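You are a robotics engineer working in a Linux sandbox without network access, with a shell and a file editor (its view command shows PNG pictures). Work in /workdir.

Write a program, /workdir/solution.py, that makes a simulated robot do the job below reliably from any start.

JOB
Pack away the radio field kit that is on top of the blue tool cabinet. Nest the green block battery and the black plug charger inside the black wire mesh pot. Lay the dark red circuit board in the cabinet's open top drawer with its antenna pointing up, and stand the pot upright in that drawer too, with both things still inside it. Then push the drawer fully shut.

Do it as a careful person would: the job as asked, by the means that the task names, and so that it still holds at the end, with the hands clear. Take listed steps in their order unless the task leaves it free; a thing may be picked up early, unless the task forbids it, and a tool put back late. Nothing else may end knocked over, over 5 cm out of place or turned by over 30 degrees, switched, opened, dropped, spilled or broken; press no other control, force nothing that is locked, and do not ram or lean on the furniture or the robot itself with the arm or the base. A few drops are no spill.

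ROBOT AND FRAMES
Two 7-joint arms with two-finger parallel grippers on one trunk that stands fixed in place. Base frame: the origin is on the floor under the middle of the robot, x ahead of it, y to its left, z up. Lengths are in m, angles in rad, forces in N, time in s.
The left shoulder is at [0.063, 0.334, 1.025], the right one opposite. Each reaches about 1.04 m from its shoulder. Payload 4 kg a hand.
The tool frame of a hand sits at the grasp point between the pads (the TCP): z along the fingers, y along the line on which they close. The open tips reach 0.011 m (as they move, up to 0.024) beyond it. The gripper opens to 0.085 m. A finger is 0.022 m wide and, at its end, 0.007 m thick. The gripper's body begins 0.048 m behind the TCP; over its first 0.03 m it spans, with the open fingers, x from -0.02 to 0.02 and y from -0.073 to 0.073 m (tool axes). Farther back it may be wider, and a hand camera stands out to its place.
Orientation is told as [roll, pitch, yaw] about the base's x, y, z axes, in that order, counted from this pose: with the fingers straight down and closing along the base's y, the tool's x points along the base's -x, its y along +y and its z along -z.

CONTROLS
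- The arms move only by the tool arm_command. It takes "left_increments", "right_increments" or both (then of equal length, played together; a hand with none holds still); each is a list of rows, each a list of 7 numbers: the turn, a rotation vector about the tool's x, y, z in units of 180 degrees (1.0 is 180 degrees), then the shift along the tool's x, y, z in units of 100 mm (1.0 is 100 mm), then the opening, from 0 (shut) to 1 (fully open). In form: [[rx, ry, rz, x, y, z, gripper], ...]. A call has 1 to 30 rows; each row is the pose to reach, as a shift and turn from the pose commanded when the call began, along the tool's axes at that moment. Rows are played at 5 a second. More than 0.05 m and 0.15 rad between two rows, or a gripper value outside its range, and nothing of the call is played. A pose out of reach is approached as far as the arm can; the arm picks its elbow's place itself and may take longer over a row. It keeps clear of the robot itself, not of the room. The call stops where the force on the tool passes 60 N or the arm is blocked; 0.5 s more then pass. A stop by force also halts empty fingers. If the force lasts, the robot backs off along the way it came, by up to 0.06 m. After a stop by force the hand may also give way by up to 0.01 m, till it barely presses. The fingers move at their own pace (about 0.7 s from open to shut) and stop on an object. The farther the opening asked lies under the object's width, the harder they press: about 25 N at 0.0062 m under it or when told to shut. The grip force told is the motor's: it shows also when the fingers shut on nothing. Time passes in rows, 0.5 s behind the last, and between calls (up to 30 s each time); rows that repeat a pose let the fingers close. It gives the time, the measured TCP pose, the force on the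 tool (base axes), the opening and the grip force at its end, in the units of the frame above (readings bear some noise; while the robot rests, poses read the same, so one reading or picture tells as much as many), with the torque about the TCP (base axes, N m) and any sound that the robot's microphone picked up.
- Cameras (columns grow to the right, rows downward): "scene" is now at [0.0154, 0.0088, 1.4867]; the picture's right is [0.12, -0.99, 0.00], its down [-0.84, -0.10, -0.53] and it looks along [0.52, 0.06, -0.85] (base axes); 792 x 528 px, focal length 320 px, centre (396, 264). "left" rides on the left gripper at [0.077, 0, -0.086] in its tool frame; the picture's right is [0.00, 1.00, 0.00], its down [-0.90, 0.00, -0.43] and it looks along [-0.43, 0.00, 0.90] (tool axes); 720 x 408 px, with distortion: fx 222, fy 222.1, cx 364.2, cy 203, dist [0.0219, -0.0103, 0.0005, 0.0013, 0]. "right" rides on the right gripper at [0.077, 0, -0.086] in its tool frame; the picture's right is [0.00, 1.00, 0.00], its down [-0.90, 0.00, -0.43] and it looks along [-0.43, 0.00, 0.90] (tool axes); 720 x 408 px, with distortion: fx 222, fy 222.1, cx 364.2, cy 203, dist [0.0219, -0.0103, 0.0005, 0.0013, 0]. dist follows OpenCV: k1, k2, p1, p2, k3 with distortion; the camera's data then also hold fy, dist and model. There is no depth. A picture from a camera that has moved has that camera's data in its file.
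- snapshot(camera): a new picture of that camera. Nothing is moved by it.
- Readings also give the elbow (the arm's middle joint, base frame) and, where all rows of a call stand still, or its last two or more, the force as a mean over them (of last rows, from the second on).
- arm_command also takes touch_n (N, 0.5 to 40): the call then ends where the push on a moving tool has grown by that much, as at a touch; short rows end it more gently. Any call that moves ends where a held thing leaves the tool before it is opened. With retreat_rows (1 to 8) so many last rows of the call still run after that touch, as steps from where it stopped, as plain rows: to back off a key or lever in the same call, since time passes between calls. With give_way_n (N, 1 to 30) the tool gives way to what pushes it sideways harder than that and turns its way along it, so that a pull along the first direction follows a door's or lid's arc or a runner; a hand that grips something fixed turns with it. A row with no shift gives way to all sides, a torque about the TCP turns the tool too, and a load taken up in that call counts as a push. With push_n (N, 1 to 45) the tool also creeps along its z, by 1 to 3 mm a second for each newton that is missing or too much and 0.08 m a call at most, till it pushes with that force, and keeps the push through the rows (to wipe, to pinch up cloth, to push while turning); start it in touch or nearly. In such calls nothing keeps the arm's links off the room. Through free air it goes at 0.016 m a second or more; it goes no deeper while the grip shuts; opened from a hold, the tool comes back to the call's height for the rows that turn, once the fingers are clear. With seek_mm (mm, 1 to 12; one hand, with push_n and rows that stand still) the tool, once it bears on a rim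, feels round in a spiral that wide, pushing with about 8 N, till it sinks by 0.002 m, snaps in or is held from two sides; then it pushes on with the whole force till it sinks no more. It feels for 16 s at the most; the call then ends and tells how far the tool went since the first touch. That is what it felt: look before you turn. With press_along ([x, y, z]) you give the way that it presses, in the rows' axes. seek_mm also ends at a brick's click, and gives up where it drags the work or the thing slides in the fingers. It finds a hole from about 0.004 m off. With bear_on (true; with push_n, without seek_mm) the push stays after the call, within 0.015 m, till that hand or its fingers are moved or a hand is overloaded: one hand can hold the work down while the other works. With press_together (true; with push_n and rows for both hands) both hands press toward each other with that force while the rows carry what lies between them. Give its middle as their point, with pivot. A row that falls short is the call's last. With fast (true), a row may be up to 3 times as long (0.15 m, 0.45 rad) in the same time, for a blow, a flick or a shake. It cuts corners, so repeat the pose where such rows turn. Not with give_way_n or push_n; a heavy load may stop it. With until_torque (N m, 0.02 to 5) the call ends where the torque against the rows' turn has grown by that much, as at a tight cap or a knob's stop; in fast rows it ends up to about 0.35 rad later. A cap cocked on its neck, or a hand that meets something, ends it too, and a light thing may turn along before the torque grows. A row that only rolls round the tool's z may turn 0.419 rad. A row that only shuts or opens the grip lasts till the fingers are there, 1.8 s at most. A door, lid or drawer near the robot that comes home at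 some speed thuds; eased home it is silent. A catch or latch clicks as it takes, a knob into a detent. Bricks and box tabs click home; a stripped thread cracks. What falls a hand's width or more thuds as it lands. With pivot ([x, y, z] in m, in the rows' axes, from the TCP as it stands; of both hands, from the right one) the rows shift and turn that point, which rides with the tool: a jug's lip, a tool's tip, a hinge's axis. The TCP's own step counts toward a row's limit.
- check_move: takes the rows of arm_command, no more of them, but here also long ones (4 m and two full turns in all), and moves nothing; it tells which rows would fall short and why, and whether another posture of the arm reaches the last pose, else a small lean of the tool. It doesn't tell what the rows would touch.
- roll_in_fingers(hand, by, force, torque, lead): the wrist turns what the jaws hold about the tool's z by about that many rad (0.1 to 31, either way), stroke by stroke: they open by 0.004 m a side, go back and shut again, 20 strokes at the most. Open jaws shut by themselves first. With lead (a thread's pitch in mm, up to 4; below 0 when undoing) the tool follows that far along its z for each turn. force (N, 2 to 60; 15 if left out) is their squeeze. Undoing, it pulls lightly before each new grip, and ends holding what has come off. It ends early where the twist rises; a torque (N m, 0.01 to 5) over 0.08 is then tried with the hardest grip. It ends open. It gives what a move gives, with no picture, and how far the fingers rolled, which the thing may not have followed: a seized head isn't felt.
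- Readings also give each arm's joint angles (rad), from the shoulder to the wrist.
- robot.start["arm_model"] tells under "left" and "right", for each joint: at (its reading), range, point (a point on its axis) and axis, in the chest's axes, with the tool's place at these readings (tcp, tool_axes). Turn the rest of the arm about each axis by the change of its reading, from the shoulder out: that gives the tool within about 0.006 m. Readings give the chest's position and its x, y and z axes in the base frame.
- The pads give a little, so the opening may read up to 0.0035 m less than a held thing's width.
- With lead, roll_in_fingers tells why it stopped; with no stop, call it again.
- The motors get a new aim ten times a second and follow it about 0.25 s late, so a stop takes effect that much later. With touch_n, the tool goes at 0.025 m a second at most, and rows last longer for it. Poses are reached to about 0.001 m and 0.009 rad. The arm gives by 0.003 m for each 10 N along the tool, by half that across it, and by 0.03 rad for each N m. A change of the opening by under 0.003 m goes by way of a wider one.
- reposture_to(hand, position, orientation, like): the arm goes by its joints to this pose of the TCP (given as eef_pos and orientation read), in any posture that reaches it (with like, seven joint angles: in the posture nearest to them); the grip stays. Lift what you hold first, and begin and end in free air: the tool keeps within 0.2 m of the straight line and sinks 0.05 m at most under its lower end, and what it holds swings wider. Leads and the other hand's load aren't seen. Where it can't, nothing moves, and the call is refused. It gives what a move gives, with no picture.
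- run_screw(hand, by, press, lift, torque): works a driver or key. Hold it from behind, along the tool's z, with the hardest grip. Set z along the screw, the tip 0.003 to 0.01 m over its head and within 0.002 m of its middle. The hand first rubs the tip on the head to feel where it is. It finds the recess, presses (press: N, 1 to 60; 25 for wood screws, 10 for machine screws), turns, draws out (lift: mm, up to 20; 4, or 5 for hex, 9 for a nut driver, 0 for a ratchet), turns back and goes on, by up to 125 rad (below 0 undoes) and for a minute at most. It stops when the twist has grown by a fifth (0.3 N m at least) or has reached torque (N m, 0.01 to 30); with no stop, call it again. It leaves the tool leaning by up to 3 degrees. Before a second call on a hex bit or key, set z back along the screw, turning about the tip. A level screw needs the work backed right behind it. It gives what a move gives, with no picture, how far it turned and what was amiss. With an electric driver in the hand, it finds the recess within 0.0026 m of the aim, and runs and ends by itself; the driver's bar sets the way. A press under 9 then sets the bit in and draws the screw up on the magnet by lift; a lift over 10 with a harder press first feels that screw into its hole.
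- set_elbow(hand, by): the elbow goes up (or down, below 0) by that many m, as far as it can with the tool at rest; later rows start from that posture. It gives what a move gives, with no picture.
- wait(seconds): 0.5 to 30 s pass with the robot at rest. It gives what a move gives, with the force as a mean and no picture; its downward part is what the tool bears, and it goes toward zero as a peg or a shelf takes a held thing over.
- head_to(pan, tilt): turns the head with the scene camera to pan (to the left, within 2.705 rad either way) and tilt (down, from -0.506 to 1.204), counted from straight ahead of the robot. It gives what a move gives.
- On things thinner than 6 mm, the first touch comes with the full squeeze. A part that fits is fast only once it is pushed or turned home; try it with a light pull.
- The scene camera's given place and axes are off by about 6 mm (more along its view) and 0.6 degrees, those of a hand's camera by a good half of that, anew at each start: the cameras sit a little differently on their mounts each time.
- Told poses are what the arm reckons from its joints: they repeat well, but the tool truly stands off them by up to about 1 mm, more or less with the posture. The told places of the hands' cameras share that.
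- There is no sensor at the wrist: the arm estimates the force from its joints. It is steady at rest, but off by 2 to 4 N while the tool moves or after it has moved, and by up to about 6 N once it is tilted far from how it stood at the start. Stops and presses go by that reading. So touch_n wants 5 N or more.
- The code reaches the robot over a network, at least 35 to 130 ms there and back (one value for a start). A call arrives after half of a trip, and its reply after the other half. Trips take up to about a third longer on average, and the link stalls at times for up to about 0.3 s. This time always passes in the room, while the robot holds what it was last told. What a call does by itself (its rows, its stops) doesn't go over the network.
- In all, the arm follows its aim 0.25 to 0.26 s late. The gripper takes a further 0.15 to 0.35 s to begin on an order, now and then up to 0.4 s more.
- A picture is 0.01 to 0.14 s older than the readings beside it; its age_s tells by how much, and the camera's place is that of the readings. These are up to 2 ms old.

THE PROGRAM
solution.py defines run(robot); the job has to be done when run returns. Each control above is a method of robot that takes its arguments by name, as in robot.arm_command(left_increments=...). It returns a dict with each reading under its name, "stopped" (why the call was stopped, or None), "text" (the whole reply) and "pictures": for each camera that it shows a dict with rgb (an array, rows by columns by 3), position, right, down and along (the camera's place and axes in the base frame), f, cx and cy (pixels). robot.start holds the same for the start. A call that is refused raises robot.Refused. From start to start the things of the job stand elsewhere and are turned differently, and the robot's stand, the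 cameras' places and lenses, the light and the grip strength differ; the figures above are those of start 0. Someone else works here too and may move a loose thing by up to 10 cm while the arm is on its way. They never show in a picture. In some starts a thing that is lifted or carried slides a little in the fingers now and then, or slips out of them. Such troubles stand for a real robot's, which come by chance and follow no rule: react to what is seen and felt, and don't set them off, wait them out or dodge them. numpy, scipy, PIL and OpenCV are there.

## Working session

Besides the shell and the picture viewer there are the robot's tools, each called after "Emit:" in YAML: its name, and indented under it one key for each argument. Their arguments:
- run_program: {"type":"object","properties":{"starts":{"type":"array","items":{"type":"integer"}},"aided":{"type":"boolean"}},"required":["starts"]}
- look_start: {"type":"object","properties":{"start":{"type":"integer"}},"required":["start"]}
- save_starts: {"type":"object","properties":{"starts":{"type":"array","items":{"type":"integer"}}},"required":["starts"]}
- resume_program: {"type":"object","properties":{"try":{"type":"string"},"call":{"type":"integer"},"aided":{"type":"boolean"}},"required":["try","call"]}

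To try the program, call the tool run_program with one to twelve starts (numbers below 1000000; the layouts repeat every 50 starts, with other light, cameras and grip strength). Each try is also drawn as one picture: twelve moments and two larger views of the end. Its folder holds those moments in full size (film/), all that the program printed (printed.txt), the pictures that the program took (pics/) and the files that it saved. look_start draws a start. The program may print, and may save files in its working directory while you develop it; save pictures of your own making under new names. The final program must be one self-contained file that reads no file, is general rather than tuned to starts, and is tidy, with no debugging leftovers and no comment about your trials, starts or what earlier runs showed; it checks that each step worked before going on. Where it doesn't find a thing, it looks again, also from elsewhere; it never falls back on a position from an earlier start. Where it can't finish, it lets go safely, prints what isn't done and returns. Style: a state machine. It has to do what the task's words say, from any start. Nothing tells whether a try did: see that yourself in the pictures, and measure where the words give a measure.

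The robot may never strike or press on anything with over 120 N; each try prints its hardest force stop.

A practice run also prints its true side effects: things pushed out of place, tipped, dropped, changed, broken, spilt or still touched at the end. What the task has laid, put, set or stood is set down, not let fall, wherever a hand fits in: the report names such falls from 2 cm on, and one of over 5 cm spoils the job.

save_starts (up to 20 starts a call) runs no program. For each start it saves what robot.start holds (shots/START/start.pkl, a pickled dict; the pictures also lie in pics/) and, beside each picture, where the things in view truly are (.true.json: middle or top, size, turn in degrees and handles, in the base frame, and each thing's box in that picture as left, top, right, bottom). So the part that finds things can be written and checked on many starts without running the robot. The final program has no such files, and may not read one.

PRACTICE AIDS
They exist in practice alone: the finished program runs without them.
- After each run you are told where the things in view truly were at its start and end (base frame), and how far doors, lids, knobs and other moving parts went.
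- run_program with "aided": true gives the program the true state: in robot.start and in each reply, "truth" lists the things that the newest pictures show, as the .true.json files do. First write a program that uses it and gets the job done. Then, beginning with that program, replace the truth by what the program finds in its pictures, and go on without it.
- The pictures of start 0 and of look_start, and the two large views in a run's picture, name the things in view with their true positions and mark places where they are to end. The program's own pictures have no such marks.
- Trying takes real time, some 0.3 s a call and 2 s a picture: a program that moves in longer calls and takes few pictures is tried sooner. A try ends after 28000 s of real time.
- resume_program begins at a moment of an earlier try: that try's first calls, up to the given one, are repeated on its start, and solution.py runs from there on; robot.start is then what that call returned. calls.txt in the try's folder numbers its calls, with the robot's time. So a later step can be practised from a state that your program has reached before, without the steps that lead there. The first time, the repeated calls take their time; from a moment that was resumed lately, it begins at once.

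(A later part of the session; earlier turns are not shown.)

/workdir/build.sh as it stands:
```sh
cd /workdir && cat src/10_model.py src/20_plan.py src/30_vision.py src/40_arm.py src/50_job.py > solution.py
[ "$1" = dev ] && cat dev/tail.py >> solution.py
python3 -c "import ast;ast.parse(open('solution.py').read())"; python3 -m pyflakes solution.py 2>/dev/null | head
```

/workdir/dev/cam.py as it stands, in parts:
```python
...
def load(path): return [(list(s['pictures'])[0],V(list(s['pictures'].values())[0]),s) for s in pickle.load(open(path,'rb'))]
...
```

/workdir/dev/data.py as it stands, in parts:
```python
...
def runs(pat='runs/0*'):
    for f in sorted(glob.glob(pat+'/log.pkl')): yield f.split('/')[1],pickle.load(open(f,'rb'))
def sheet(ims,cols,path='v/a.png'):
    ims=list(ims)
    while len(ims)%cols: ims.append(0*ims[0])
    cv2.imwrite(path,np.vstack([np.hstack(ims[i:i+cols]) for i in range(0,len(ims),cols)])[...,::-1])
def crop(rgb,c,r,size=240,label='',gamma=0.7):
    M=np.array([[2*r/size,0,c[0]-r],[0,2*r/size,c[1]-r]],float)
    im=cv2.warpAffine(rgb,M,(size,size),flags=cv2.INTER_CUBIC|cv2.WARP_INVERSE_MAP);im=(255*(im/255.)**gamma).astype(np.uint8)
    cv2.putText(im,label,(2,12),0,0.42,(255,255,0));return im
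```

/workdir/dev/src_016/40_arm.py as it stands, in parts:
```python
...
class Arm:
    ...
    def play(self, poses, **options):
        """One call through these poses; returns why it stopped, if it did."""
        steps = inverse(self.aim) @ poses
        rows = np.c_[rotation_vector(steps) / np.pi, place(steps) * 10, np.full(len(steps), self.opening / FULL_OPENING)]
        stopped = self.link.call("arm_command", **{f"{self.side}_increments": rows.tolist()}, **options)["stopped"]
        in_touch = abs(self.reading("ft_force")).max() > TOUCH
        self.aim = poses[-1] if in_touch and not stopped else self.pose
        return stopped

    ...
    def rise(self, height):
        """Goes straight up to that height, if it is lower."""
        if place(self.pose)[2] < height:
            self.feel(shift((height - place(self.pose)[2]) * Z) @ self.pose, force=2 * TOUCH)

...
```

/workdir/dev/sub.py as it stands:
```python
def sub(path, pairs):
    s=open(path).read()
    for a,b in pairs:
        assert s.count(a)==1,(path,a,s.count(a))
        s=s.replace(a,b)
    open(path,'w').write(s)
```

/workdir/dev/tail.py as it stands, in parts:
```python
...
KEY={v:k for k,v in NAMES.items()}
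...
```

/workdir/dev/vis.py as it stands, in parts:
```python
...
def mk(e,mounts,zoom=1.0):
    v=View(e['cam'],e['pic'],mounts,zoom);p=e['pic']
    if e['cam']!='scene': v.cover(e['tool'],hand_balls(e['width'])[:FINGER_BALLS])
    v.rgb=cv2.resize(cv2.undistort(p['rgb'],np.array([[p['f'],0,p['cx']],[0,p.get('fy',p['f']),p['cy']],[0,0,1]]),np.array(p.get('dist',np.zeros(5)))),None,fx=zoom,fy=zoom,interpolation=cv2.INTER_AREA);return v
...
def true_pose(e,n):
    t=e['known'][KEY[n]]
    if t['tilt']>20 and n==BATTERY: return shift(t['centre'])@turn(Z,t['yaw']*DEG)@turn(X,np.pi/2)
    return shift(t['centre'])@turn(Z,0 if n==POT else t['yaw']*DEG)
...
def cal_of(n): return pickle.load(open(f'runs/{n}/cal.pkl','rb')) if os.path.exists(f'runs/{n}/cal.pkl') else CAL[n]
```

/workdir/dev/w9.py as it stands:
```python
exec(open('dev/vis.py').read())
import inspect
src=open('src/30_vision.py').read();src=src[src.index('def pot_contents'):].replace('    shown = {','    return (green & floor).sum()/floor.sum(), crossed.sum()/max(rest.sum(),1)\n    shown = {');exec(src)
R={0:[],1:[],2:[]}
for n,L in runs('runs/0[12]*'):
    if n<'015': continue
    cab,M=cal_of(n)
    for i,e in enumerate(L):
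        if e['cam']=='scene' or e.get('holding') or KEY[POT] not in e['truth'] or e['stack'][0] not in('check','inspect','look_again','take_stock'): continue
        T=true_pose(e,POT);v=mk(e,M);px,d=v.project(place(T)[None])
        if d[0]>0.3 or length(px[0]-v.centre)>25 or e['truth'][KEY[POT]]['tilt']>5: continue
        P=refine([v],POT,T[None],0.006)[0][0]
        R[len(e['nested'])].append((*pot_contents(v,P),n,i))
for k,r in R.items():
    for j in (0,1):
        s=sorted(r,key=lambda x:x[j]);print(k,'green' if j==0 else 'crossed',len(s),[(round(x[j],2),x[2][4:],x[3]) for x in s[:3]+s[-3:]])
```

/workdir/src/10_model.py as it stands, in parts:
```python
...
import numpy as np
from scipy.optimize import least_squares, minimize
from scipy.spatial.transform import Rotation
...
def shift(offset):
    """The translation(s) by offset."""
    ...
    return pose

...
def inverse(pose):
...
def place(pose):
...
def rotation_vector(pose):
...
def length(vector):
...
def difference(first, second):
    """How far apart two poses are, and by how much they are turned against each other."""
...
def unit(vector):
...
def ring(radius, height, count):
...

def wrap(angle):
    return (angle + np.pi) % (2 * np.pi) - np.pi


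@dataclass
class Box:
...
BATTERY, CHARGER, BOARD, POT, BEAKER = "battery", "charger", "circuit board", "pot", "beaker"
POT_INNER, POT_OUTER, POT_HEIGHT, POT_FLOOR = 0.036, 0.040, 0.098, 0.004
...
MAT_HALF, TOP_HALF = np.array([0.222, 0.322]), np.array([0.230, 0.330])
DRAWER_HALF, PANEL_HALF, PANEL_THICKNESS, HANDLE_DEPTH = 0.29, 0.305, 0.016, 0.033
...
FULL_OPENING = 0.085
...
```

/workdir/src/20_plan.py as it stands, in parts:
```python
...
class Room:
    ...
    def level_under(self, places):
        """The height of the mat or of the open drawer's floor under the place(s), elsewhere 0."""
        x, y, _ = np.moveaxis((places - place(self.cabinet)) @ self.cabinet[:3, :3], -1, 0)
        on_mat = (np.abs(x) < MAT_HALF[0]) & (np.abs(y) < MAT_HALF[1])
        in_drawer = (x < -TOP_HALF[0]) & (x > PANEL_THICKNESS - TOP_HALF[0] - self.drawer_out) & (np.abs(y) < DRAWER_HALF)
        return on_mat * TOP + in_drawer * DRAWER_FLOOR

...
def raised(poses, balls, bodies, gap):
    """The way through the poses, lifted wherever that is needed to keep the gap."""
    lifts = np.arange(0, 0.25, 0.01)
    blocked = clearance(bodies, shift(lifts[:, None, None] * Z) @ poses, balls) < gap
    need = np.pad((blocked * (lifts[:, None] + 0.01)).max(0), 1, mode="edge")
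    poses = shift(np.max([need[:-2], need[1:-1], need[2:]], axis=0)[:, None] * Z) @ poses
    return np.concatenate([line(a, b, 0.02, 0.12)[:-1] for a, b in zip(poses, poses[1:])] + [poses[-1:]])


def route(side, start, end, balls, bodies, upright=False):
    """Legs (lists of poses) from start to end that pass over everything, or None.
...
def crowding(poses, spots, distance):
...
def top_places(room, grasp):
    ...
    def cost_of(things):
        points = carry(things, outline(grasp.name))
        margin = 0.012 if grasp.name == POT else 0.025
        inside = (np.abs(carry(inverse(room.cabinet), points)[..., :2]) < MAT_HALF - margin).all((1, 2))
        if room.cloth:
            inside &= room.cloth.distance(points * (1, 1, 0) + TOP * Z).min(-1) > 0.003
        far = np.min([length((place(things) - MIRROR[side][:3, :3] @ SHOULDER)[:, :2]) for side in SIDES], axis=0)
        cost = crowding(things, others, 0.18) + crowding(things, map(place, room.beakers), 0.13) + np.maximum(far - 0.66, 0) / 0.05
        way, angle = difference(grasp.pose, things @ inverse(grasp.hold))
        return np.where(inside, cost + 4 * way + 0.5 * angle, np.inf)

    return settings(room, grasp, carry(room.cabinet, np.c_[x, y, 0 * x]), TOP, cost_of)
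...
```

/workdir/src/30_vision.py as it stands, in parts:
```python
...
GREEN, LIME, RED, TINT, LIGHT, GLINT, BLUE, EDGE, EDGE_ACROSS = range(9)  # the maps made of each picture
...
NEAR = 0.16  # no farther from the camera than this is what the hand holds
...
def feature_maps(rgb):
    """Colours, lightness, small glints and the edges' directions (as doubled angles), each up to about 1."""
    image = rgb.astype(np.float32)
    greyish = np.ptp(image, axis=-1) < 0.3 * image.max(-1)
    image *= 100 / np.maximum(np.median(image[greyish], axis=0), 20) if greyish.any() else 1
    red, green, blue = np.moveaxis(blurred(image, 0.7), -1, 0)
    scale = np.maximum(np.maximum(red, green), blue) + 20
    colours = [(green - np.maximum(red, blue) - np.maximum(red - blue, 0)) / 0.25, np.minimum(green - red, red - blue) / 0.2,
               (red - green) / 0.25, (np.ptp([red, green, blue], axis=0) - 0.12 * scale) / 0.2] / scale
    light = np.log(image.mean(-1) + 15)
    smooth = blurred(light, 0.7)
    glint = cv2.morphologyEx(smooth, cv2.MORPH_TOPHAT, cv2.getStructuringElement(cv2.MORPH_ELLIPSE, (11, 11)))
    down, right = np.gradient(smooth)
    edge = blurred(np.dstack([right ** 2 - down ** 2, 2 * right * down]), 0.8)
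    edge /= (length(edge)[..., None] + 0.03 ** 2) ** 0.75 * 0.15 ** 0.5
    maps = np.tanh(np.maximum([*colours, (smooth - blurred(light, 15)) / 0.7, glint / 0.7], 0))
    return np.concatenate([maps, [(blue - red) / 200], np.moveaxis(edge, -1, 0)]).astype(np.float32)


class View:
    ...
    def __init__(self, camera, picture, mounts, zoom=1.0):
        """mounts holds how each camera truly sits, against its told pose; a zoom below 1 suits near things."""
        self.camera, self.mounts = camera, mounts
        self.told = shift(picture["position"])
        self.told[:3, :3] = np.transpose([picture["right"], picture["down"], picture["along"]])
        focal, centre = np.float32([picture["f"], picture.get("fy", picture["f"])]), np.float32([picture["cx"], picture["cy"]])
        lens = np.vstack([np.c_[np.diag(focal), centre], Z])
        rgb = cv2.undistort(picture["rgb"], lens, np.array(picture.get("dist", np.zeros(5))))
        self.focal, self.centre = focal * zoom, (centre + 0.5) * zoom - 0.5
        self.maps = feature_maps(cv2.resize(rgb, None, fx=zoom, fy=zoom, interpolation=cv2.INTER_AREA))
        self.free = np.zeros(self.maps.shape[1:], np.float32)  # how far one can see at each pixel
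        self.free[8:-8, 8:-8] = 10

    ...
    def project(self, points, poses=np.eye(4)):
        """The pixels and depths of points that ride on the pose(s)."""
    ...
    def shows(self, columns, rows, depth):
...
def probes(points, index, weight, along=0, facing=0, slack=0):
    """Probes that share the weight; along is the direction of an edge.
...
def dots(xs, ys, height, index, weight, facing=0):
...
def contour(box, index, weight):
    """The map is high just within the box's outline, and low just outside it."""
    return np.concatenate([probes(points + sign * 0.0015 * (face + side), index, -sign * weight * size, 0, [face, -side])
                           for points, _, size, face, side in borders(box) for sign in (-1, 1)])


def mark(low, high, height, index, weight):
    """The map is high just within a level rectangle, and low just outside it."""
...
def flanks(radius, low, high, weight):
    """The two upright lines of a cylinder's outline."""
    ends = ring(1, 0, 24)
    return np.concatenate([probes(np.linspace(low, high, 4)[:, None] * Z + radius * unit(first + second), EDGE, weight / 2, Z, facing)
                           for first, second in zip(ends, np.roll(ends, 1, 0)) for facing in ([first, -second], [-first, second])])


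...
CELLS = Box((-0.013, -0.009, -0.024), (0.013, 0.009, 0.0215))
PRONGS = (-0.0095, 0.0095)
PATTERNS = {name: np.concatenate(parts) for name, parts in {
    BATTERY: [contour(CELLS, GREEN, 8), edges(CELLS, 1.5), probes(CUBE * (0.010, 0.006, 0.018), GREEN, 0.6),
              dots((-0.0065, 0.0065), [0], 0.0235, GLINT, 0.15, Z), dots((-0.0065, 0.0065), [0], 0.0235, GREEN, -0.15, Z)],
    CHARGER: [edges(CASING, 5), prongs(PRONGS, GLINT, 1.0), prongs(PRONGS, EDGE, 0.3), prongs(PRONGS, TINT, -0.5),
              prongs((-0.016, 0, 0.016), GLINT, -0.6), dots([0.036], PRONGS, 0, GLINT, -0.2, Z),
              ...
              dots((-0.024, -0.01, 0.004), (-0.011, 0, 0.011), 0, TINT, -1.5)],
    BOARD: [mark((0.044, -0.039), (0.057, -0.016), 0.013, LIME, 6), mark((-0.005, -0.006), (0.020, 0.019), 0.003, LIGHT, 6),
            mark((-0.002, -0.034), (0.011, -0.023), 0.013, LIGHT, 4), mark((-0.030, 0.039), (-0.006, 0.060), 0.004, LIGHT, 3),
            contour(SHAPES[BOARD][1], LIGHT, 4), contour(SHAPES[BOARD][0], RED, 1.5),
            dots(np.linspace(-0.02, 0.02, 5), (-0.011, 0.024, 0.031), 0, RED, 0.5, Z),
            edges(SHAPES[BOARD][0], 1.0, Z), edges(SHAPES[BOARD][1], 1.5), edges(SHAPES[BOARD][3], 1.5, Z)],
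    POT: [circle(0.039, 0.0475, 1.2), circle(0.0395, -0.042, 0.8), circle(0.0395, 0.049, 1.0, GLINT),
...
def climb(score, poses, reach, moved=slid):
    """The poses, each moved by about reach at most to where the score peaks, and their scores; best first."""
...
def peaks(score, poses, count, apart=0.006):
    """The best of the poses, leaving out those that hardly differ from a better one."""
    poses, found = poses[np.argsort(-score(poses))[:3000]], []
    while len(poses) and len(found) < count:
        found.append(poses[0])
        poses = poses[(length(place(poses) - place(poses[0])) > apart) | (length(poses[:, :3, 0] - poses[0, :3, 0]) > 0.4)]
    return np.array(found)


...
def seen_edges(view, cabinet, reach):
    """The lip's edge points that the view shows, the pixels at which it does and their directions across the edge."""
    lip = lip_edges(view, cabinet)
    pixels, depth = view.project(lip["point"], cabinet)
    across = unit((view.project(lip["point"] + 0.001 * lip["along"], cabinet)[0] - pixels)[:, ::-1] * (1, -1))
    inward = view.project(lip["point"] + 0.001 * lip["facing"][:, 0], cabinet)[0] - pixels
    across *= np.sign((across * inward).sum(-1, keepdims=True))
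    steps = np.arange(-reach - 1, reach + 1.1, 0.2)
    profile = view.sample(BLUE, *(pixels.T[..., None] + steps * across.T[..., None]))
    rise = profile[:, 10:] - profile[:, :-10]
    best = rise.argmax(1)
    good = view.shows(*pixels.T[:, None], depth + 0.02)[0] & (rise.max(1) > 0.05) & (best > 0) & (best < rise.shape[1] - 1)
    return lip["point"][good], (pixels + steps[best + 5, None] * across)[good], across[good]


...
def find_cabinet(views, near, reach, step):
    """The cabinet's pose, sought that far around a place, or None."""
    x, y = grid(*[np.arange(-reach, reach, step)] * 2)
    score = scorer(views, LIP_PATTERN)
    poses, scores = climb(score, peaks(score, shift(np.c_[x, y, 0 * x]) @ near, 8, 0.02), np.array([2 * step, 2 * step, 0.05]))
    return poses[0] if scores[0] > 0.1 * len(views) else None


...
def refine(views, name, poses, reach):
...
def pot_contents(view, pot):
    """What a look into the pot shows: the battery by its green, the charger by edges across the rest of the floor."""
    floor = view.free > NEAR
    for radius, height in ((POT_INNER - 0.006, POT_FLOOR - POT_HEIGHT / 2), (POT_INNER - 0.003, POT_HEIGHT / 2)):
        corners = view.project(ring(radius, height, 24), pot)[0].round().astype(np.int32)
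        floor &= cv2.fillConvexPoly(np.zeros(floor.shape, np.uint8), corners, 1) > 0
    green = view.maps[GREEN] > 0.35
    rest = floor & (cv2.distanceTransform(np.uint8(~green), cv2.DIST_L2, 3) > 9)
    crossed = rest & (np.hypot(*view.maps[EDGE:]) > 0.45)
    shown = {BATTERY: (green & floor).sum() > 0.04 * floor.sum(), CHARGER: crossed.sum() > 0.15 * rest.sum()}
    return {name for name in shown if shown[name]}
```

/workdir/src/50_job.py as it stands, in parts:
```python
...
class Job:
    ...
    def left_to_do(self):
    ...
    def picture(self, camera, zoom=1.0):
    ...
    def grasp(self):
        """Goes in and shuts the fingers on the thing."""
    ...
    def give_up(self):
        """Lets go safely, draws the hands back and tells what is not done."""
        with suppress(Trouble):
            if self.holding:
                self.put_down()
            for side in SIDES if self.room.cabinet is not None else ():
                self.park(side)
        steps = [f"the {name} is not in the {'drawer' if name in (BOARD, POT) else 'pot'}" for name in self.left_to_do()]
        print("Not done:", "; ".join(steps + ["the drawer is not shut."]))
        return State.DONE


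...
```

```bash
cd /workdir && python3 dev/w9.py; ls runs | tail -60 | tr '\n' ' '; cat dev/data.py dev/tail.py
```

```text
0 green 9 [(np.float64(0.0), 'start109', 5), (np.float64(0.0), 'start109', 7), (np.float64(0.0), 'start322', 5), (np.float64(0.37), 'start1019', 5), (np.float64(0.39), 'start1001', 17), (np.float64(0.53), 'start1031', 5)]
0 crossed 9 [(np.float64(0.0), 'start109', 5), (np.float64(0.0), 'start109', 7), (np.float64(0.01), 'start322', 5), (np.float64(0.45), 'start1008', 5), (np.float64(0.46), 'start1019', 5), (np.float64(0.56), 'start1027', 5)]
1 green 34 [(np.float64(0.21), 'start1010', 8), (np.float64(0.27), 'start1007', 8), (np.float64(0.29), 'start1003', 8), (np.float64(0.54), 'start1002', 8), (np.float64(0.55), 'start75', 20), (np.float64(0.56), 'start1006', 8)]
1 crossed 34 [(np.float64(0.0), 'start50', 53), (np.float64(0.0), 'start109', 11), (np.float64(0.0), 'start1003', 8), (np.float64(0.21), 'start1008', 8), (np.float64(0.32), 'start136', 16), (np.float64(0.42), 'start530', 8)]
2 green 111 [(np.float64(0.0), 'start1007', 12), (np.float64(0.0), 'start1007', 16), (np.float64(0.0), 'start1007', 18), (np.float64(0.47), 'start1020', 16), (np.float64(0.5), 'start1020', 12), (np.float64(0.52), 'start1004', 34)]
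2 crossed 111 [(np.float64(0.24), 'start75', 28), (np.float64(0.24), 'start1003', 12), (np.float64(0.27), 'start1003', 16), (np.float64(0.81), 'start530', 21), (np.float64(0.83), 'start109', 21), (np.float64(0.83), 'start1004', 16)]
010_start26 010_start28 010_start3 010_start32 010_start9 011_start32 012_start9 013_start9 014_start125 014_start162 014_start213 014_start251 014_start322 014_start386 014_start429 014_start469 014_start530 014_start567 014_start608 014_start73 015_start50 015_start75 016_start109 016_start136 016_start162 016_start28 016_start322 016_start530 016_start567 016_start73 017_start1001 017_start1002 017_start1003 017_start1004 017_start1005 017_start1006 017_start1007 017_start1008 017_start1010 017_start1011 017_start1013 017_start1014 018_start1008 018_start1015 018_start1016 018_start1018 018_start1019 018_start1020 018_start1021 018_start1024 018_start1026 018_start1027 018_start1029 018_start1031 019_start1031 020_start1031 021_start1031 022_start1008 023_start1019 024_start1027 import pickle,glob,numpy as np,cv2
KEY={'battery':'block battery','charger':'plug charger','pot':'pen pot','circuit board':'dark red radio development board'}
def runs(pat='runs/0*'):
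    for f in sorted(glob.glob(pat+'/log.pkl')): yield f.split('/')[1],pickle.load(open(f,'rb'))
def sheet(ims,cols,path='v/a.png'):
    ims=list(ims)
    while len(ims)%cols: ims.append(0*ims[0])
    cv2.imwrite(path,np.vstack([np.hstack(ims[i:i+cols]) for i in range(0,len(ims),cols)])[...,::-1])
def crop(rgb,c,r,size=240,label='',gamma=0.7):
    M=np.array([[2*r/size,0,c[0]-r],[0,2*r/size,c[1]-r]],float)
    im=cv2.warpAffine(rgb,M,(size,size),flags=cv2.INTER_CUBIC|cv2.WARP_INVERSE_MAP);im=(255*(im/255.)**gamma).astype(np.uint8)
    cv2.putText(im,label,(2,12),0,0.42,(255,255,0));return im

# ---- practice only
import pickle,time
NAMES={'block battery':BATTERY,'plug charger':CHARGER,'pen pot':POT,'dark red radio development board':BOARD}
KEY={v:k for k,v in NAMES.items()}
LOG=[];CALLS=[];KNOWN={};JOB=[];TRACE=[];FULL=[]
_call=Link.call
def call(self,control,**a):
    r=_call(self,control,**a);j=JOB[0]
    now={t['name']:t for t in r.get('truth',[])};KNOWN.update(now)
    CALLS.append((control,{k:v for k,v in a.items() if 'incr' not in k},{k:v for k,v in r.items() if k not in('pictures','truth')},TRACE[-1]))
    if control=='snapshot':
        cam=a['camera'];e=dict(cam=cam,pic=dict(r['pictures'][cam]),truth=now,known=dict(KNOWN),stack=[TRACE[-1]]*2,nested=set(j.room.nested),clock=self.readings['clock'],call=len(CALLS),things=dict(j.room.things))
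        if cam!='scene':
            e.update(tool=j.arms[cam].pose,width=j.arms[cam].width,holding=j.holding)
            if j.plan: e.update(name=j.plan.grasp.name,hold=j.plan.grasp.hold)
        LOG.append(e)
    elif r['stopped'] and 'touch_n' not in a: print('  STOP',len(CALLS),r['stopped'][:90])
    return r
Link.call=call
_locate=locate
def locate(room,views,name,near=None):
    p,s=_locate(room,views,name,near)
    if name!=BEAKER:
        t=KNOWN.get(KEY[name]);err=np.nan if p is None or not t else 1000*length(place(p)-t['centre'])
        FULL.append(f'locate {len(LOG)-1} {name} n{len(views)} s{s:.2f} e{err:.1f}')
        if (s<SURE+0.02 or err>4) and name not in room.nested: print('  ',FULL[-1])
    return p,s
_left=has_left
def has_left(view,name,pose):
    s,b=match(view,PATTERNS[name],refine([view],name,pose[None],0.004)[0])[:,0];FULL.append(f'fit {len(LOG)-1} {name} {s/max(b,1e-6):.2f} b{b:.1f}')
    r=_left(view,name,pose)
    if r: print('  ',FULL[-1])
    return r
_drawer=find_drawer
def find_drawer(views,cabinet):
    r=_drawer(views,cabinet);FULL.append(f'drawer {r}');return r
for st in State:
    if st is not State.DONE:
        def wrap_(n,f):
            def g(self):
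                TRACE.append(n);t=time.process_time();c=len(CALLS)
                try: return f(self)
                finally:
                    p=self.plan
                    FULL.append(f'{n} calls {c}-{len(CALLS)} t{self.link.readings["clock"]:.0f} cpu{time.process_time()-t:.0f} '+(f'{p.grasp.name} {p.grasp.side} {p.goal.__name__} c{p.grasp.cost:.0f}>{p.cost:.0f} w{self.arm.width:.4f}' if p else ''))
            return g
        setattr(Job,st.name.lower(),wrap_(st.name.lower(),getattr(Job,st.name.lower())))
def run(robot):
    j=Job(robot);JOB.append(j)
    try: j.run()
    finally:
        print('steps',len(TRACE),'pics',len(LOG),[f for f in FULL if f.startswith('drawer')][-1:])
        open('trace.txt','w').write('\n'.join(FULL)+'\n')
        pickle.dump(CALLS,open('calls.pkl','wb'));pickle.dump(LOG,open('log.pkl','wb'))
        pickle.dump((j.room.cabinet,j.mounts),open('cal.pkl','wb'))
```

```bash
cd /workdir && cat > dev/show2.py <<'E'
# show2.py RUN:idx ... -> v/a.png (centre crops)
exec(open('dev/vis.py').read())
ims=[]
for a in sys.argv[1:]:
    r,i=a.split(':');L=pickle.load(open(f'runs/{r}/log.pkl','rb'));e=L[int(i)]
    ims.append(crop(e['pic']['rgb'],(364,203),62,300,f"{r[4:]} {i} {e['stack'][0]} {len(e['nested'])}"))
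data.sheet(ims,4)
E
python3 dev/show2.py 017_start1008:8 018_start1008:8 016_start136:16 016_start530:8 015_start75:28 017_start1003:12 017_start1003:8 017_start1007:12
```

```text
(no output)
```

View /workdir/v/a.png

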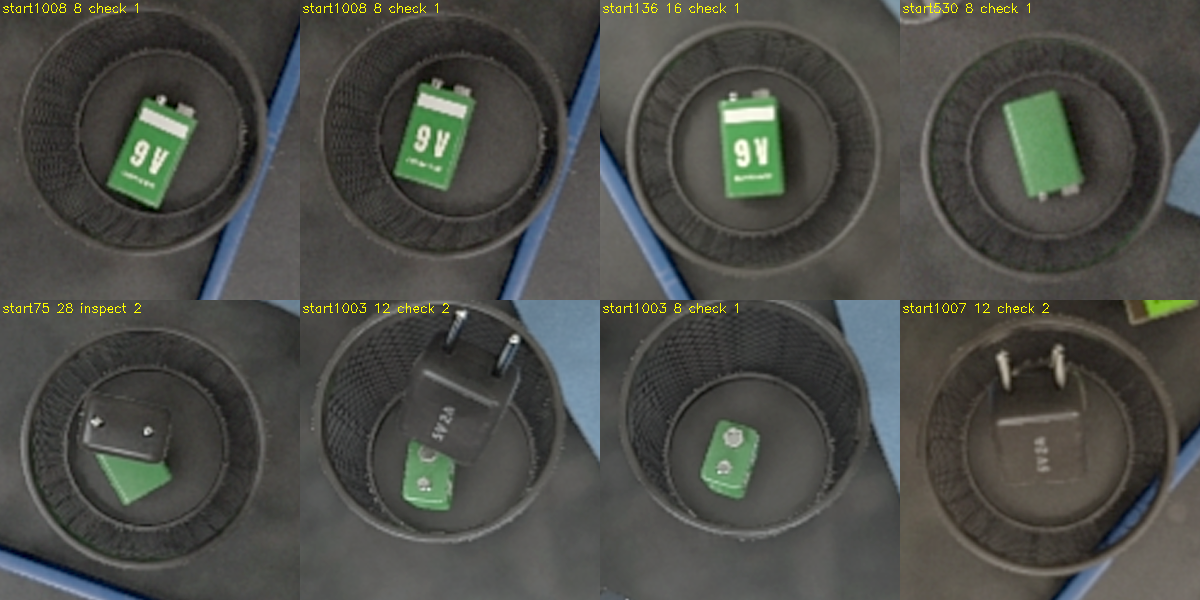

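```bash
cd /workdir && cat > dev/w10.py <<'E'
exec(open('dev/vis.py').read())
D=[]
for n,L in runs('runs/0[12]*'):
    if n<'015': continue
    cab,M=cal_of(n)
    for i,e in enumerate(L):
        if e['cam']=='scene' or e.get('holding') or KEY[POT] not in e['truth'] or e['stack'][0] not in('check','inspect','look_again','take_stock'): continue
        T=true_pose(e,POT);v=mk(e,M);px,d=v.project(place(T)[None])
        if d[0]>0.36 or length(px[0]-v.centre)>25 or e['truth'][KEY[POT]]['tilt']>5: continue
        P=refine([v],POT,T[None],0.006)[0][0]
        t={k:(np.round(np.array(e['truth'][KEY[k]]['centre'])-place(T),3) if KEY[k] in e['truth'] else None) for k in (BATTERY,CHARGER)}
        D.append(dict(n=n,i=i,e={k:e[k] for k in('cam','pic','tool','width','nested','stack')},M=M,P=P,t=t))
pickle.dump(D,open('dev/pots.pkl','wb'));print(len(D))
E
python3 dev/w10.py && cat > dev/w11.py <<'E'
exec(open('dev/vis.py').read())
D=pickle.load(open('dev/pots.pkl','rb'))
want=[('017_start1008',8),('016_start136',16),('016_start530',8),('015_start75',28),('017_start1003',12),('017_start1003',8),('017_start1007',12),('018_start1031',5),('017_start1001',17),('018_start1027',5),('018_start1019',5),('017_start1008',5)]
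ims=[]
for d in D:
    if (d['n'],d['i']) in want:
        view=mk(d['e'],d['M']);pot=d['P']
        floor = view.free > NEAR
        for radius, height in ((POT_INNER - 0.006, POT_FLOOR - POT_HEIGHT / 2), (POT_INNER - 0.003, POT_HEIGHT / 2)):
            corners = view.project(ring(radius, height, 24), pot)[0].round().astype(np.int32)
            floor &= cv2.fillConvexPoly(np.zeros(floor.shape, np.uint8), corners, 1) > 0
        green = view.maps[GREEN] > 0.35
        rest = floor & (cv2.distanceTransform(np.uint8(~green), cv2.DIST_L2, 3) > 9)
        crossed = rest & (np.hypot(*view.maps[EDGE:]) > 0.45)
        im=view.rgb.copy();im[rest,2]=140;im[crossed,0]=255
        ims.append(crop(im,(364,203),62,300,f"{d['n'][4:]} {d['i']} n{len(d['e']['nested'])} r{rest.sum()} c{crossed.sum()} f{floor.sum()}"))
data.sheet(ims,4)
E
python3 dev/w11.py
```

```text
154
```

View /workdir/v/a.png

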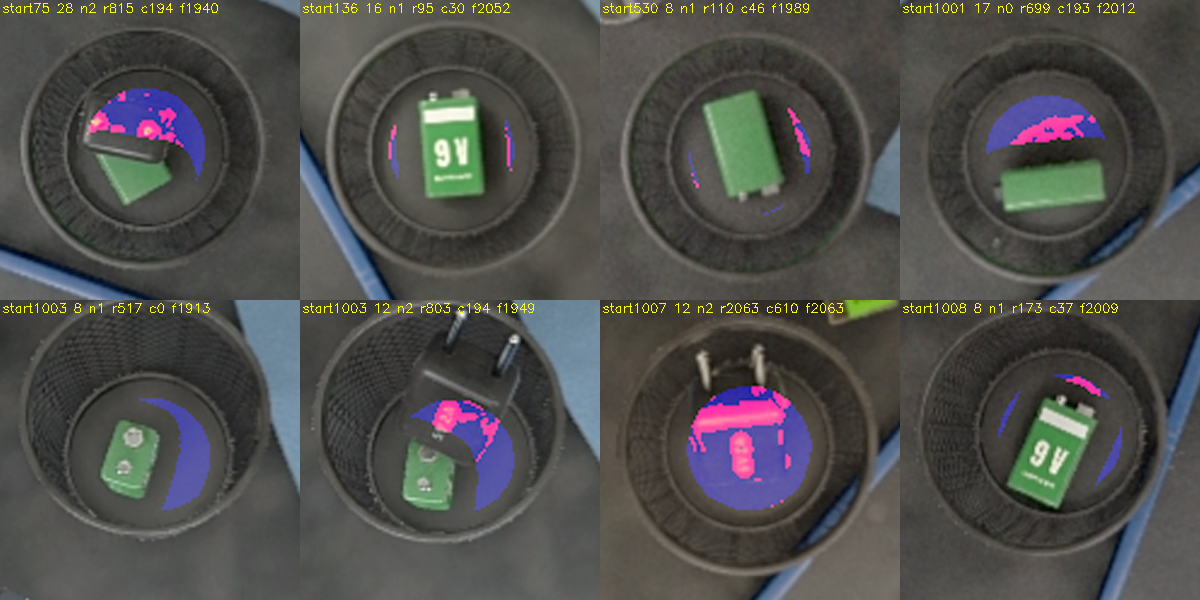

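```bash
cd /workdir && cat > dev/w12.py <<'E'
exec(open('dev/vis.py').read())
D=pickle.load(open('dev/pots.pkl','rb'))
R=[]
for d in D:
    view=mk(d['e'],d['M']);pot=d['P']
    def disc(radius,height):
        corners = view.project(ring(radius, height, 24), pot)[0].round().astype(np.int32)
        return cv2.fillConvexPoly(np.zeros(view.free.shape, np.uint8), corners, 1) > 0
    mouth=disc(POT_INNER - 0.003, POT_HEIGHT / 2)&(view.free > NEAR)
    floor=mouth&disc(POT_INNER - 0.006, POT_FLOOR - POT_HEIGHT / 2)
    green = view.maps[GREEN] > 0.35
    away=(cv2.distanceTransform(np.uint8(~green), cv2.DIST_L2, 3) > 9)
    rest = floor & away
    crossed = rest & (np.hypot(*view.maps[EDGE:]) > 0.45)
    g=view.maps[GLINT][mouth&away]
    tc=d['t'][CHARGER];lab=tc is not None and length(tc[:2])<0.04
    if tc is None: lab=CHARGER in d['e']['nested']
    R.append((lab,crossed.sum()/floor.sum(),crossed.sum()/max(rest.sum(),1),g.max(),np.sort(g)[-6],np.sort(g)[-15],d['n'][4:],d['i']))
for lab in (False,True):
    r=[x for x in R if x[0]==lab];print(lab,len(r))
    for j,nm in enumerate(['c/floor','c/rest','gmax','g6','g15'],1):
        s=sorted(r,key=lambda x:x[j],reverse=not lab)[:7];print('  ',nm,[(round(float(x[j]),3),x[-2][5:],x[-1]) for x in s])
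E
python3 dev/w12.py
```

```text
False 40
   c/floor [(0.096, '1001', 17), (0.037, '1019', 8), (0.03, '1015', 8), (0.023, '75', 20), (0.023, '530', 8), (0.018, '1008', 8), (0.018, '322', 11)]
   c/rest [(0.418, '530', 8), (0.316, '136', 16), (0.276, '1001', 17), (0.214, '1008', 8), (0.17, '1015', 8), (0.158, '1019', 8), (0.154, '75', 20)]
   gmax [(0.855, '1027', 10), (0.85, '1002', 8), (0.842, '1005', 11), (0.81, '109', 5), (0.801, '1007', 8), (0.799, '1029', 19), (0.799, '1015', 8)]
   g6 [(0.798, '1005', 11), (0.789, '109', 5), (0.758, '1007', 8), (0.75, '1015', 8), (0.749, '1029', 19), (0.716, '1018', 19), (0.704, '1020', 8)]
   g15 [(0.759, '109', 5), (0.752, '1005', 11), (0.733, '1029', 19), (0.71, '1007', 8), (0.68, '1015', 8), (0.679, '1002', 8), (0.662, '75', 20)]
True 114
   c/floor [(0.041, '1004', 34), (0.087, '1020', 12), (0.093, '1006', 16), (0.094, '73', 25), (0.094, '1020', 18), (0.1, '1003', 12), (0.1, '75', 28)]
   c/rest [(0.238, '75', 28), (0.242, '1003', 12), (0.266, '1003', 16), (0.296, '1007', 12), (0.312, '1027', 20), (0.318, '1024', 12), (0.342, '75', 24)]
   gmax [(0.644, '1027', 20), (0.677, '1014', 18), (0.715, '1027', 18), (0.738, '1027', 14), (0.747, '1008', 18), (0.753, '1010', 12), (0.759, '1008', 11)]
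   g6 [(0.607, '1027', 20), (0.643, '1014', 18), (0.677, '1027', 18), (0.684, '1008', 11), (0.687, '1027', 14), (0.705, '1015', 18), (0.709, '1008', 18)]
   g15 [(0.557, '1027', 20), (0.606, '75', 30), (0.607, '1014', 18), (0.623, '1027', 18), (0.649, '1010', 12), (0.655, '1019', 11), (0.657, '1027', 14)]
```

```bash
cd /workdir && cat > dev/w13.py <<'E'
exec(open('dev/vis.py').read())
D=pickle.load(open('dev/pots.pkl','rb'))
R={}
for d in D:
    view=mk(d['e'],d['M']);pot=d['P']
    def disc(radius,height):
        corners = view.project(ring(radius, height, 24), pot)[0].round().astype(np.int32)
        return cv2.fillConvexPoly(np.zeros(view.free.shape, np.uint8), corners, 1) > 0
    mouth=disc(POT_INNER - 0.003, POT_HEIGHT / 2)&(view.free > NEAR)
    green = view.maps[GREEN] > 0.35
    dist=cv2.distanceTransform(np.uint8(~green), cv2.DIST_L2, 3)
    tc=d['t'][CHARGER];lab=tc is not None and length(tc[:2])<0.04
    if tc is None: lab=CHARGER in d['e']['nested']
    E=np.hypot(*view.maps[EDGE:])
    for r in (0.006,0.008):
      floor=mouth&disc(POT_INNER - r, POT_FLOOR - POT_HEIGHT / 2)
      for away in (5,7,9):
        for th in (0.45,0.55,0.65,0.8):
            rest=floor&(dist>away);c=(rest&(E>th)).sum()
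            R.setdefault((r,away,th),[]).append((lab,c/floor.sum(),c/(rest.sum()+0.15*floor.sum())))
for k,r in R.items():
    r=np.array(r);print(k,*[f"| {np.sort(r[r[:,0]==0,j])[::-1][:3].round(3)} {np.sort(r[r[:,0]==1,j])[:3].round(3)}" for j in (1,2)])
E
python3 dev/w13.py
```

```text
(0.006, 5, 0.45) | [0.157 0.108 0.099] [0.082 0.123 0.135] | [0.261 0.26  0.255] [0.18  0.196 0.213]
(0.006, 5, 0.55) | [0.098 0.078 0.071] [0.077 0.09  0.099] | [0.212 0.195 0.188] [0.131 0.141 0.146]
(0.006, 5, 0.65) | [0.061 0.054 0.048] [0.068 0.07  0.077] | [0.175 0.152 0.123] [0.103 0.11  0.112]
(0.006, 5, 0.8) | [0.038 0.037 0.018] [0.051 0.053 0.055] | [0.124 0.091 0.04 ] [0.078 0.08  0.08 ]
(0.006, 7, 0.45) | [0.123 0.065 0.06 ] [0.054 0.109 0.116] | [0.225 0.188 0.166] [0.171 0.176 0.195]
(0.006, 7, 0.55) | [0.069 0.05  0.042] [0.052 0.078 0.079] | [0.144 0.126 0.122] [0.126 0.126 0.144]
(0.006, 7, 0.65) | [0.04  0.032 0.026] [0.049 0.06  0.063] | [0.101 0.09  0.075] [0.096 0.101 0.108]
(0.006, 7, 0.8) | [0.017 0.014 0.007] [0.038 0.045 0.046] | [0.057 0.037 0.021] [0.072 0.074 0.079]
(0.006, 9, 0.45) | [0.096 0.037 0.03 ] [0.041 0.087 0.093] | [0.193 0.113 0.097] [0.153 0.175 0.177]
(0.006, 9, 0.55) | [0.048 0.031 0.012] [0.039 0.066 0.07 ] | [0.097 0.08  0.057] [0.116 0.124 0.144]
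(0.006, 9, 0.65) | [0.027 0.019 0.003] [0.036 0.053 0.053] | [0.07  0.039 0.015] [0.093 0.094 0.109]
(0.006, 9, 0.8) | [0.012 0.    0.   ] [0.027 0.04  0.042] | [0.032 0.001 0.   ] [0.071 0.075 0.076]
(0.008, 5, 0.45) | [0.177 0.108 0.106] [0.072 0.125 0.135] | [0.301 0.283 0.276] [0.187 0.203 0.204]
(0.008, 5, 0.55) | [0.111 0.089 0.076] [0.067 0.093 0.099] | [0.238 0.204 0.204] [0.139 0.146 0.154]
(0.008, 5, 0.65) | [0.069 0.055 0.053] [0.06  0.074 0.075] | [0.187 0.185 0.149] [0.111 0.111 0.12 ]
(0.008, 5, 0.8) | [0.041 0.04  0.021] [0.046 0.052 0.057] | [0.154 0.111 0.05 ] [0.078 0.085 0.088]
(0.008, 7, 0.45) | [0.138 0.066 0.064] [0.043 0.107 0.109] | [0.26  0.197 0.185] [0.152 0.184 0.203]
(0.008, 7, 0.55) | [0.078 0.056 0.048] [0.042 0.08  0.08 ] | [0.149 0.147 0.132] [0.131 0.133 0.147]
(0.008, 7, 0.65) | [0.045 0.036 0.029] [0.039 0.062 0.064] | [0.106 0.099 0.091] [0.104 0.105 0.115]
(0.008, 7, 0.8) | [0.019 0.013 0.008] [0.031 0.047 0.048] | [0.066 0.045 0.025] [0.079 0.079 0.081]
(0.008, 9, 0.45) | [0.108 0.041 0.029] [0.028 0.07  0.079] | [0.225 0.111 0.099] [0.121 0.186 0.186]
(0.008, 9, 0.55) | [0.054 0.035 0.014] [0.027 0.055 0.067] | [0.113 0.094 0.051] [0.114 0.121 0.131]
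(0.008, 9, 0.65) | [0.03  0.022 0.002] [0.025 0.046 0.054] | [0.081 0.046 0.013] [0.097 0.101 0.107]
(0.008, 9, 0.8) | [0.014 0.001 0.   ] [0.018 0.036 0.036] | [0.038 0.001 0.   ] [0.078 0.078 0.078]
```

```bash
cd /workdir && cp -r src dev/src_024 && cat dev/sub.py && python3 - <<'E'
exec(open('dev/sub.py').read())
sub('src/30_vision.py',[
('''    """What a look into the pot shows: the battery by its green, the charger by edges across the rest of the floor."""''',
 '''    """What a look into the pot shows: the battery by its green, the charger by sharp edges away from that."""'''),
('''    rest = floor & (cv2.distanceTransform(np.uint8(~green), cv2.DIST_L2, 3) > 9)
    crossed = rest & (np.hypot(*view.maps[EDGE:]) > 0.45)
    shown = {BATTERY: (green & floor).sum() > 0.04 * floor.sum(), CHARGER: crossed.sum() > 0.15 * rest.sum()}
    return {name for name in shown if shown[name]}
''','''    sharp = (np.hypot(*view.maps[EDGE:]) > 0.8) & (cv2.distanceTransform(np.uint8(~green), cv2.DIST_L2, 3) > 9)
    return {name for name, signs, share in ((BATTERY, green, 0.04), (CHARGER, sharp, 0.02))
            if (signs & floor).sum() > share * floor.sum()}
''')])
E
sh build.sh; awk 'length>120{print FILENAME":"FNR": "length}' src/*.py; python3 - <<'E'
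import ast,re
s=open('/workdir/solution.py').read();t=ast.parse(s)
names=set()
for n in ast.walk(t):
    if isinstance(n,(ast.FunctionDef,ast.ClassDef)): names.add(n.name)
for n in t.body:
    if isinstance(n,ast.Assign):
        for x in ast.walk(n.targets[0]):
            if isinstance(x,ast.Name): names.add(x.id)
    if isinstance(n,(ast.Import,ast.ImportFrom)):
        for a in n.names: names.add(a.asname or a.name)
print([n for n in names if len(re.findall(r'\b'+n+r'\b',s))<2])
E
python3 -m pyflakes --version; python3 -m pycodestyle --version
```

```text
def sub(path, pairs):
    s=open(path).read()
    for a,b in pairs:
        assert s.count(a)==1,(path,a,s.count(a))
        s=s.replace(a,b)
    open(path,'w').write(s)
src/20_plan.py:47: 122
src/20_plan.py:335: 131
src/30_vision.py:22: 125
src/30_vision.py:42: 127
src/30_vision.py:134: 121
src/30_vision.py:152: 134
src/30_vision.py:153: 131
src/30_vision.py:167: 123
src/30_vision.py:172: 124
src/30_vision.py:173: 126
src/30_vision.py:231: 123
src/30_vision.py:271: 123
src/30_vision.py:302: 127
src/40_arm.py:61: 121
src/50_job.py:448: 121
['recover', 'minimize', 'set_down', 'nest', 'measure', 'give_up', 'push', 'take_stock', 'choose', 'check', 'inspect', 'wrap', 'check_drawer', 'look_again']
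python3.13: No module named pyflakes
python3.13: No module named pycodestyle
```

```bash
cd /workdir && python3 - <<'E'
exec(open('dev/sub.py').read())
sub('src/10_model.py',[
('from scipy.optimize import least_squares, minimize','from scipy.optimize import least_squares'),
('''def wrap(angle):
    return (angle + np.pi) % (2 * np.pi) - np.pi


''','')])
sub('src/20_plan.py',[
('''        in_drawer = (x < -TOP_HALF[0]) & (x > PANEL_THICKNESS - TOP_HALF[0] - self.drawer_out) & (np.abs(y) < DRAWER_HALF)
''','''        before = -TOP_HALF[0] - x
        in_drawer = (before > 0) & (before < self.drawer_out - PANEL_THICKNESS) & (np.abs(y) < DRAWER_HALF)
'''),
('''        cost = crowding(things, others, 0.18) + crowding(things, map(place, room.beakers), 0.13) + np.maximum(far - 0.66, 0) / 0.05
        way, angle = difference(grasp.pose, things @ inverse(grasp.hold))
        return np.where(inside, cost + 4 * way + 0.5 * angle, np.inf)
''','''        cost = crowding(things, others, 0.18) + crowding(things, map(place, room.beakers), 0.13)
        way, angle = difference(grasp.pose, things @ inverse(grasp.hold))
        return np.where(inside, cost + np.maximum(far - 0.66, 0) / 0.05 + 4 * way + 0.5 * angle, np.inf)
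''')])
sub('src/30_vision.py',[
('''    colours = [(green - np.maximum(red, blue) - np.maximum(red - blue, 0)) / 0.25, np.minimum(green - red, red - blue) / 0.2,
               (red - green) / 0.25, (np.ptp([red, green, blue], axis=0) - 0.12 * scale) / 0.2] / scale
''','''    colours = [(green - np.maximum(red, blue) - np.maximum(red - blue, 0)) / 0.25,
               np.minimum(green - red, red - blue) / 0.2,
               (red - green) / 0.25,
               (np.ptp([red, green, blue], axis=0) - 0.12 * scale) / 0.2] / scale
'''),
('''        focal, centre = np.float32([picture["f"], picture.get("fy", picture["f"])]), np.float32([picture["cx"], picture["cy"]])
''','''        focal = np.float32([picture["f"], picture.get("fy", picture["f"])])
        centre = np.float32([picture["cx"], picture["cy"]])
'''),
('''    return np.concatenate([probes(points + sign * 0.0015 * (face + side), index, -sign * weight * size, 0, [face, -side])
                           for points, _, size, face, side in borders(box) for sign in (-1, 1)])
''','''    return np.concatenate([
        probes(points + sign * 0.0015 * (face + side), index, -sign * weight * size, 0, [face, -side])
        for points, _, size, face, side in borders(box) for sign in (-1, 1)])
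'''),
('''    ends = ring(1, 0, 24)
    return np.concatenate([probes(np.linspace(low, high, 4)[:, None] * Z + radius * unit(first + second), EDGE, weight / 2, Z, facing)
                           for first, second in zip(ends, np.roll(ends, 1, 0)) for facing in ([first, -second], [-first, second])])
''','''    ends, upright = ring(1, 0, 24), np.outer(np.linspace(low, high, 4), Z)
    return np.concatenate([probes(upright + radius * unit(first + second), EDGE, weight / 2, Z, facing)
                           for first, second in zip(ends, np.roll(ends, 1, 0))
                           for facing in ([first, -second], [-first, second])])
'''),
('''PRONGS = (-0.0095, 0.0095)
''','''PRONGS, TERMINALS = (-0.0095, 0.0095), (-0.0065, 0.0065)
'''),
('''              dots((-0.0065, 0.0065), [0], 0.0235, GLINT, 0.15, Z), dots((-0.0065, 0.0065), [0], 0.0235, GREEN, -0.15, Z)],
''','''              dots(TERMINALS, [0], 0.0235, GLINT, 0.15, Z), dots(TERMINALS, [0], 0.0235, GREEN, -0.15, Z)],
'''),
('''    BOARD: [mark((0.044, -0.039), (0.057, -0.016), 0.013, LIME, 6), mark((-0.005, -0.006), (0.020, 0.019), 0.003, LIGHT, 6),
            mark((-0.002, -0.034), (0.011, -0.023), 0.013, LIGHT, 4), mark((-0.030, 0.039), (-0.006, 0.060), 0.004, LIGHT, 3),
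''','''    BOARD: [mark((0.044, -0.039), (0.057, -0.016), 0.013, LIME, 6),
            mark((-0.005, -0.006), (0.020, 0.019), 0.003, LIGHT, 6),
            mark((-0.002, -0.034), (0.011, -0.023), 0.013, LIGHT, 4),
            mark((-0.030, 0.039), (-0.006, 0.060), 0.004, LIGHT, 3),
'''),
('''        poses = poses[(length(place(poses) - place(poses[0])) > apart) | (length(poses[:, :3, 0] - poses[0, :3, 0]) > 0.4)]
''','''        change = poses - poses[0]
        poses = poses[(length(place(change)) > apart) | (length(change[:, :3, 0]) > 0.4)]
'''),
('''    good = view.shows(*pixels.T[:, None], depth + 0.02)[0] & (rise.max(1) > 0.05) & (best > 0) & (best < rise.shape[1] - 1)
''','''    good = (rise.max(1) > 0.05) & (best > 0) & (best < rise.shape[1] - 1)
    good &= view.shows(*pixels.T[:, None], depth + 0.02)[0]
'''),
('''    poses, scores = climb(score, peaks(score, shift(np.c_[x, y, 0 * x]) @ near, 8, 0.02), np.array([2 * step, 2 * step, 0.05]))
''','''    poses = peaks(score, shift(np.c_[x, y, 0 * x]) @ near, 8, 0.02)
    poses, scores = climb(score, poses, np.array([2 * step, 2 * step, 0.05]))
''')])
sub('src/40_arm.py',[
('''        rows = np.c_[rotation_vector(steps) / np.pi, place(steps) * 10, np.full(len(steps), self.opening / FULL_OPENING)]
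''','''        grips = np.full(len(steps), self.opening / FULL_OPENING)
        rows = np.c_[rotation_vector(steps) / np.pi, place(steps) * 10, grips]
''')])
sub('src/50_job.py',[
('''        steps = [f"the {name} is not in the {'drawer' if name in (BOARD, POT) else 'pot'}" for name in self.left_to_do()]
''','''        steps = [f"the {name} is not in the {'drawer' if name in (BOARD, POT) else 'pot'}"
                 for name in self.left_to_do()]
''')])
E
sh build.sh dev; awk 'length>120{print FILENAME":"FNR": "length}' src/*.py
```

```text
(no output)
```

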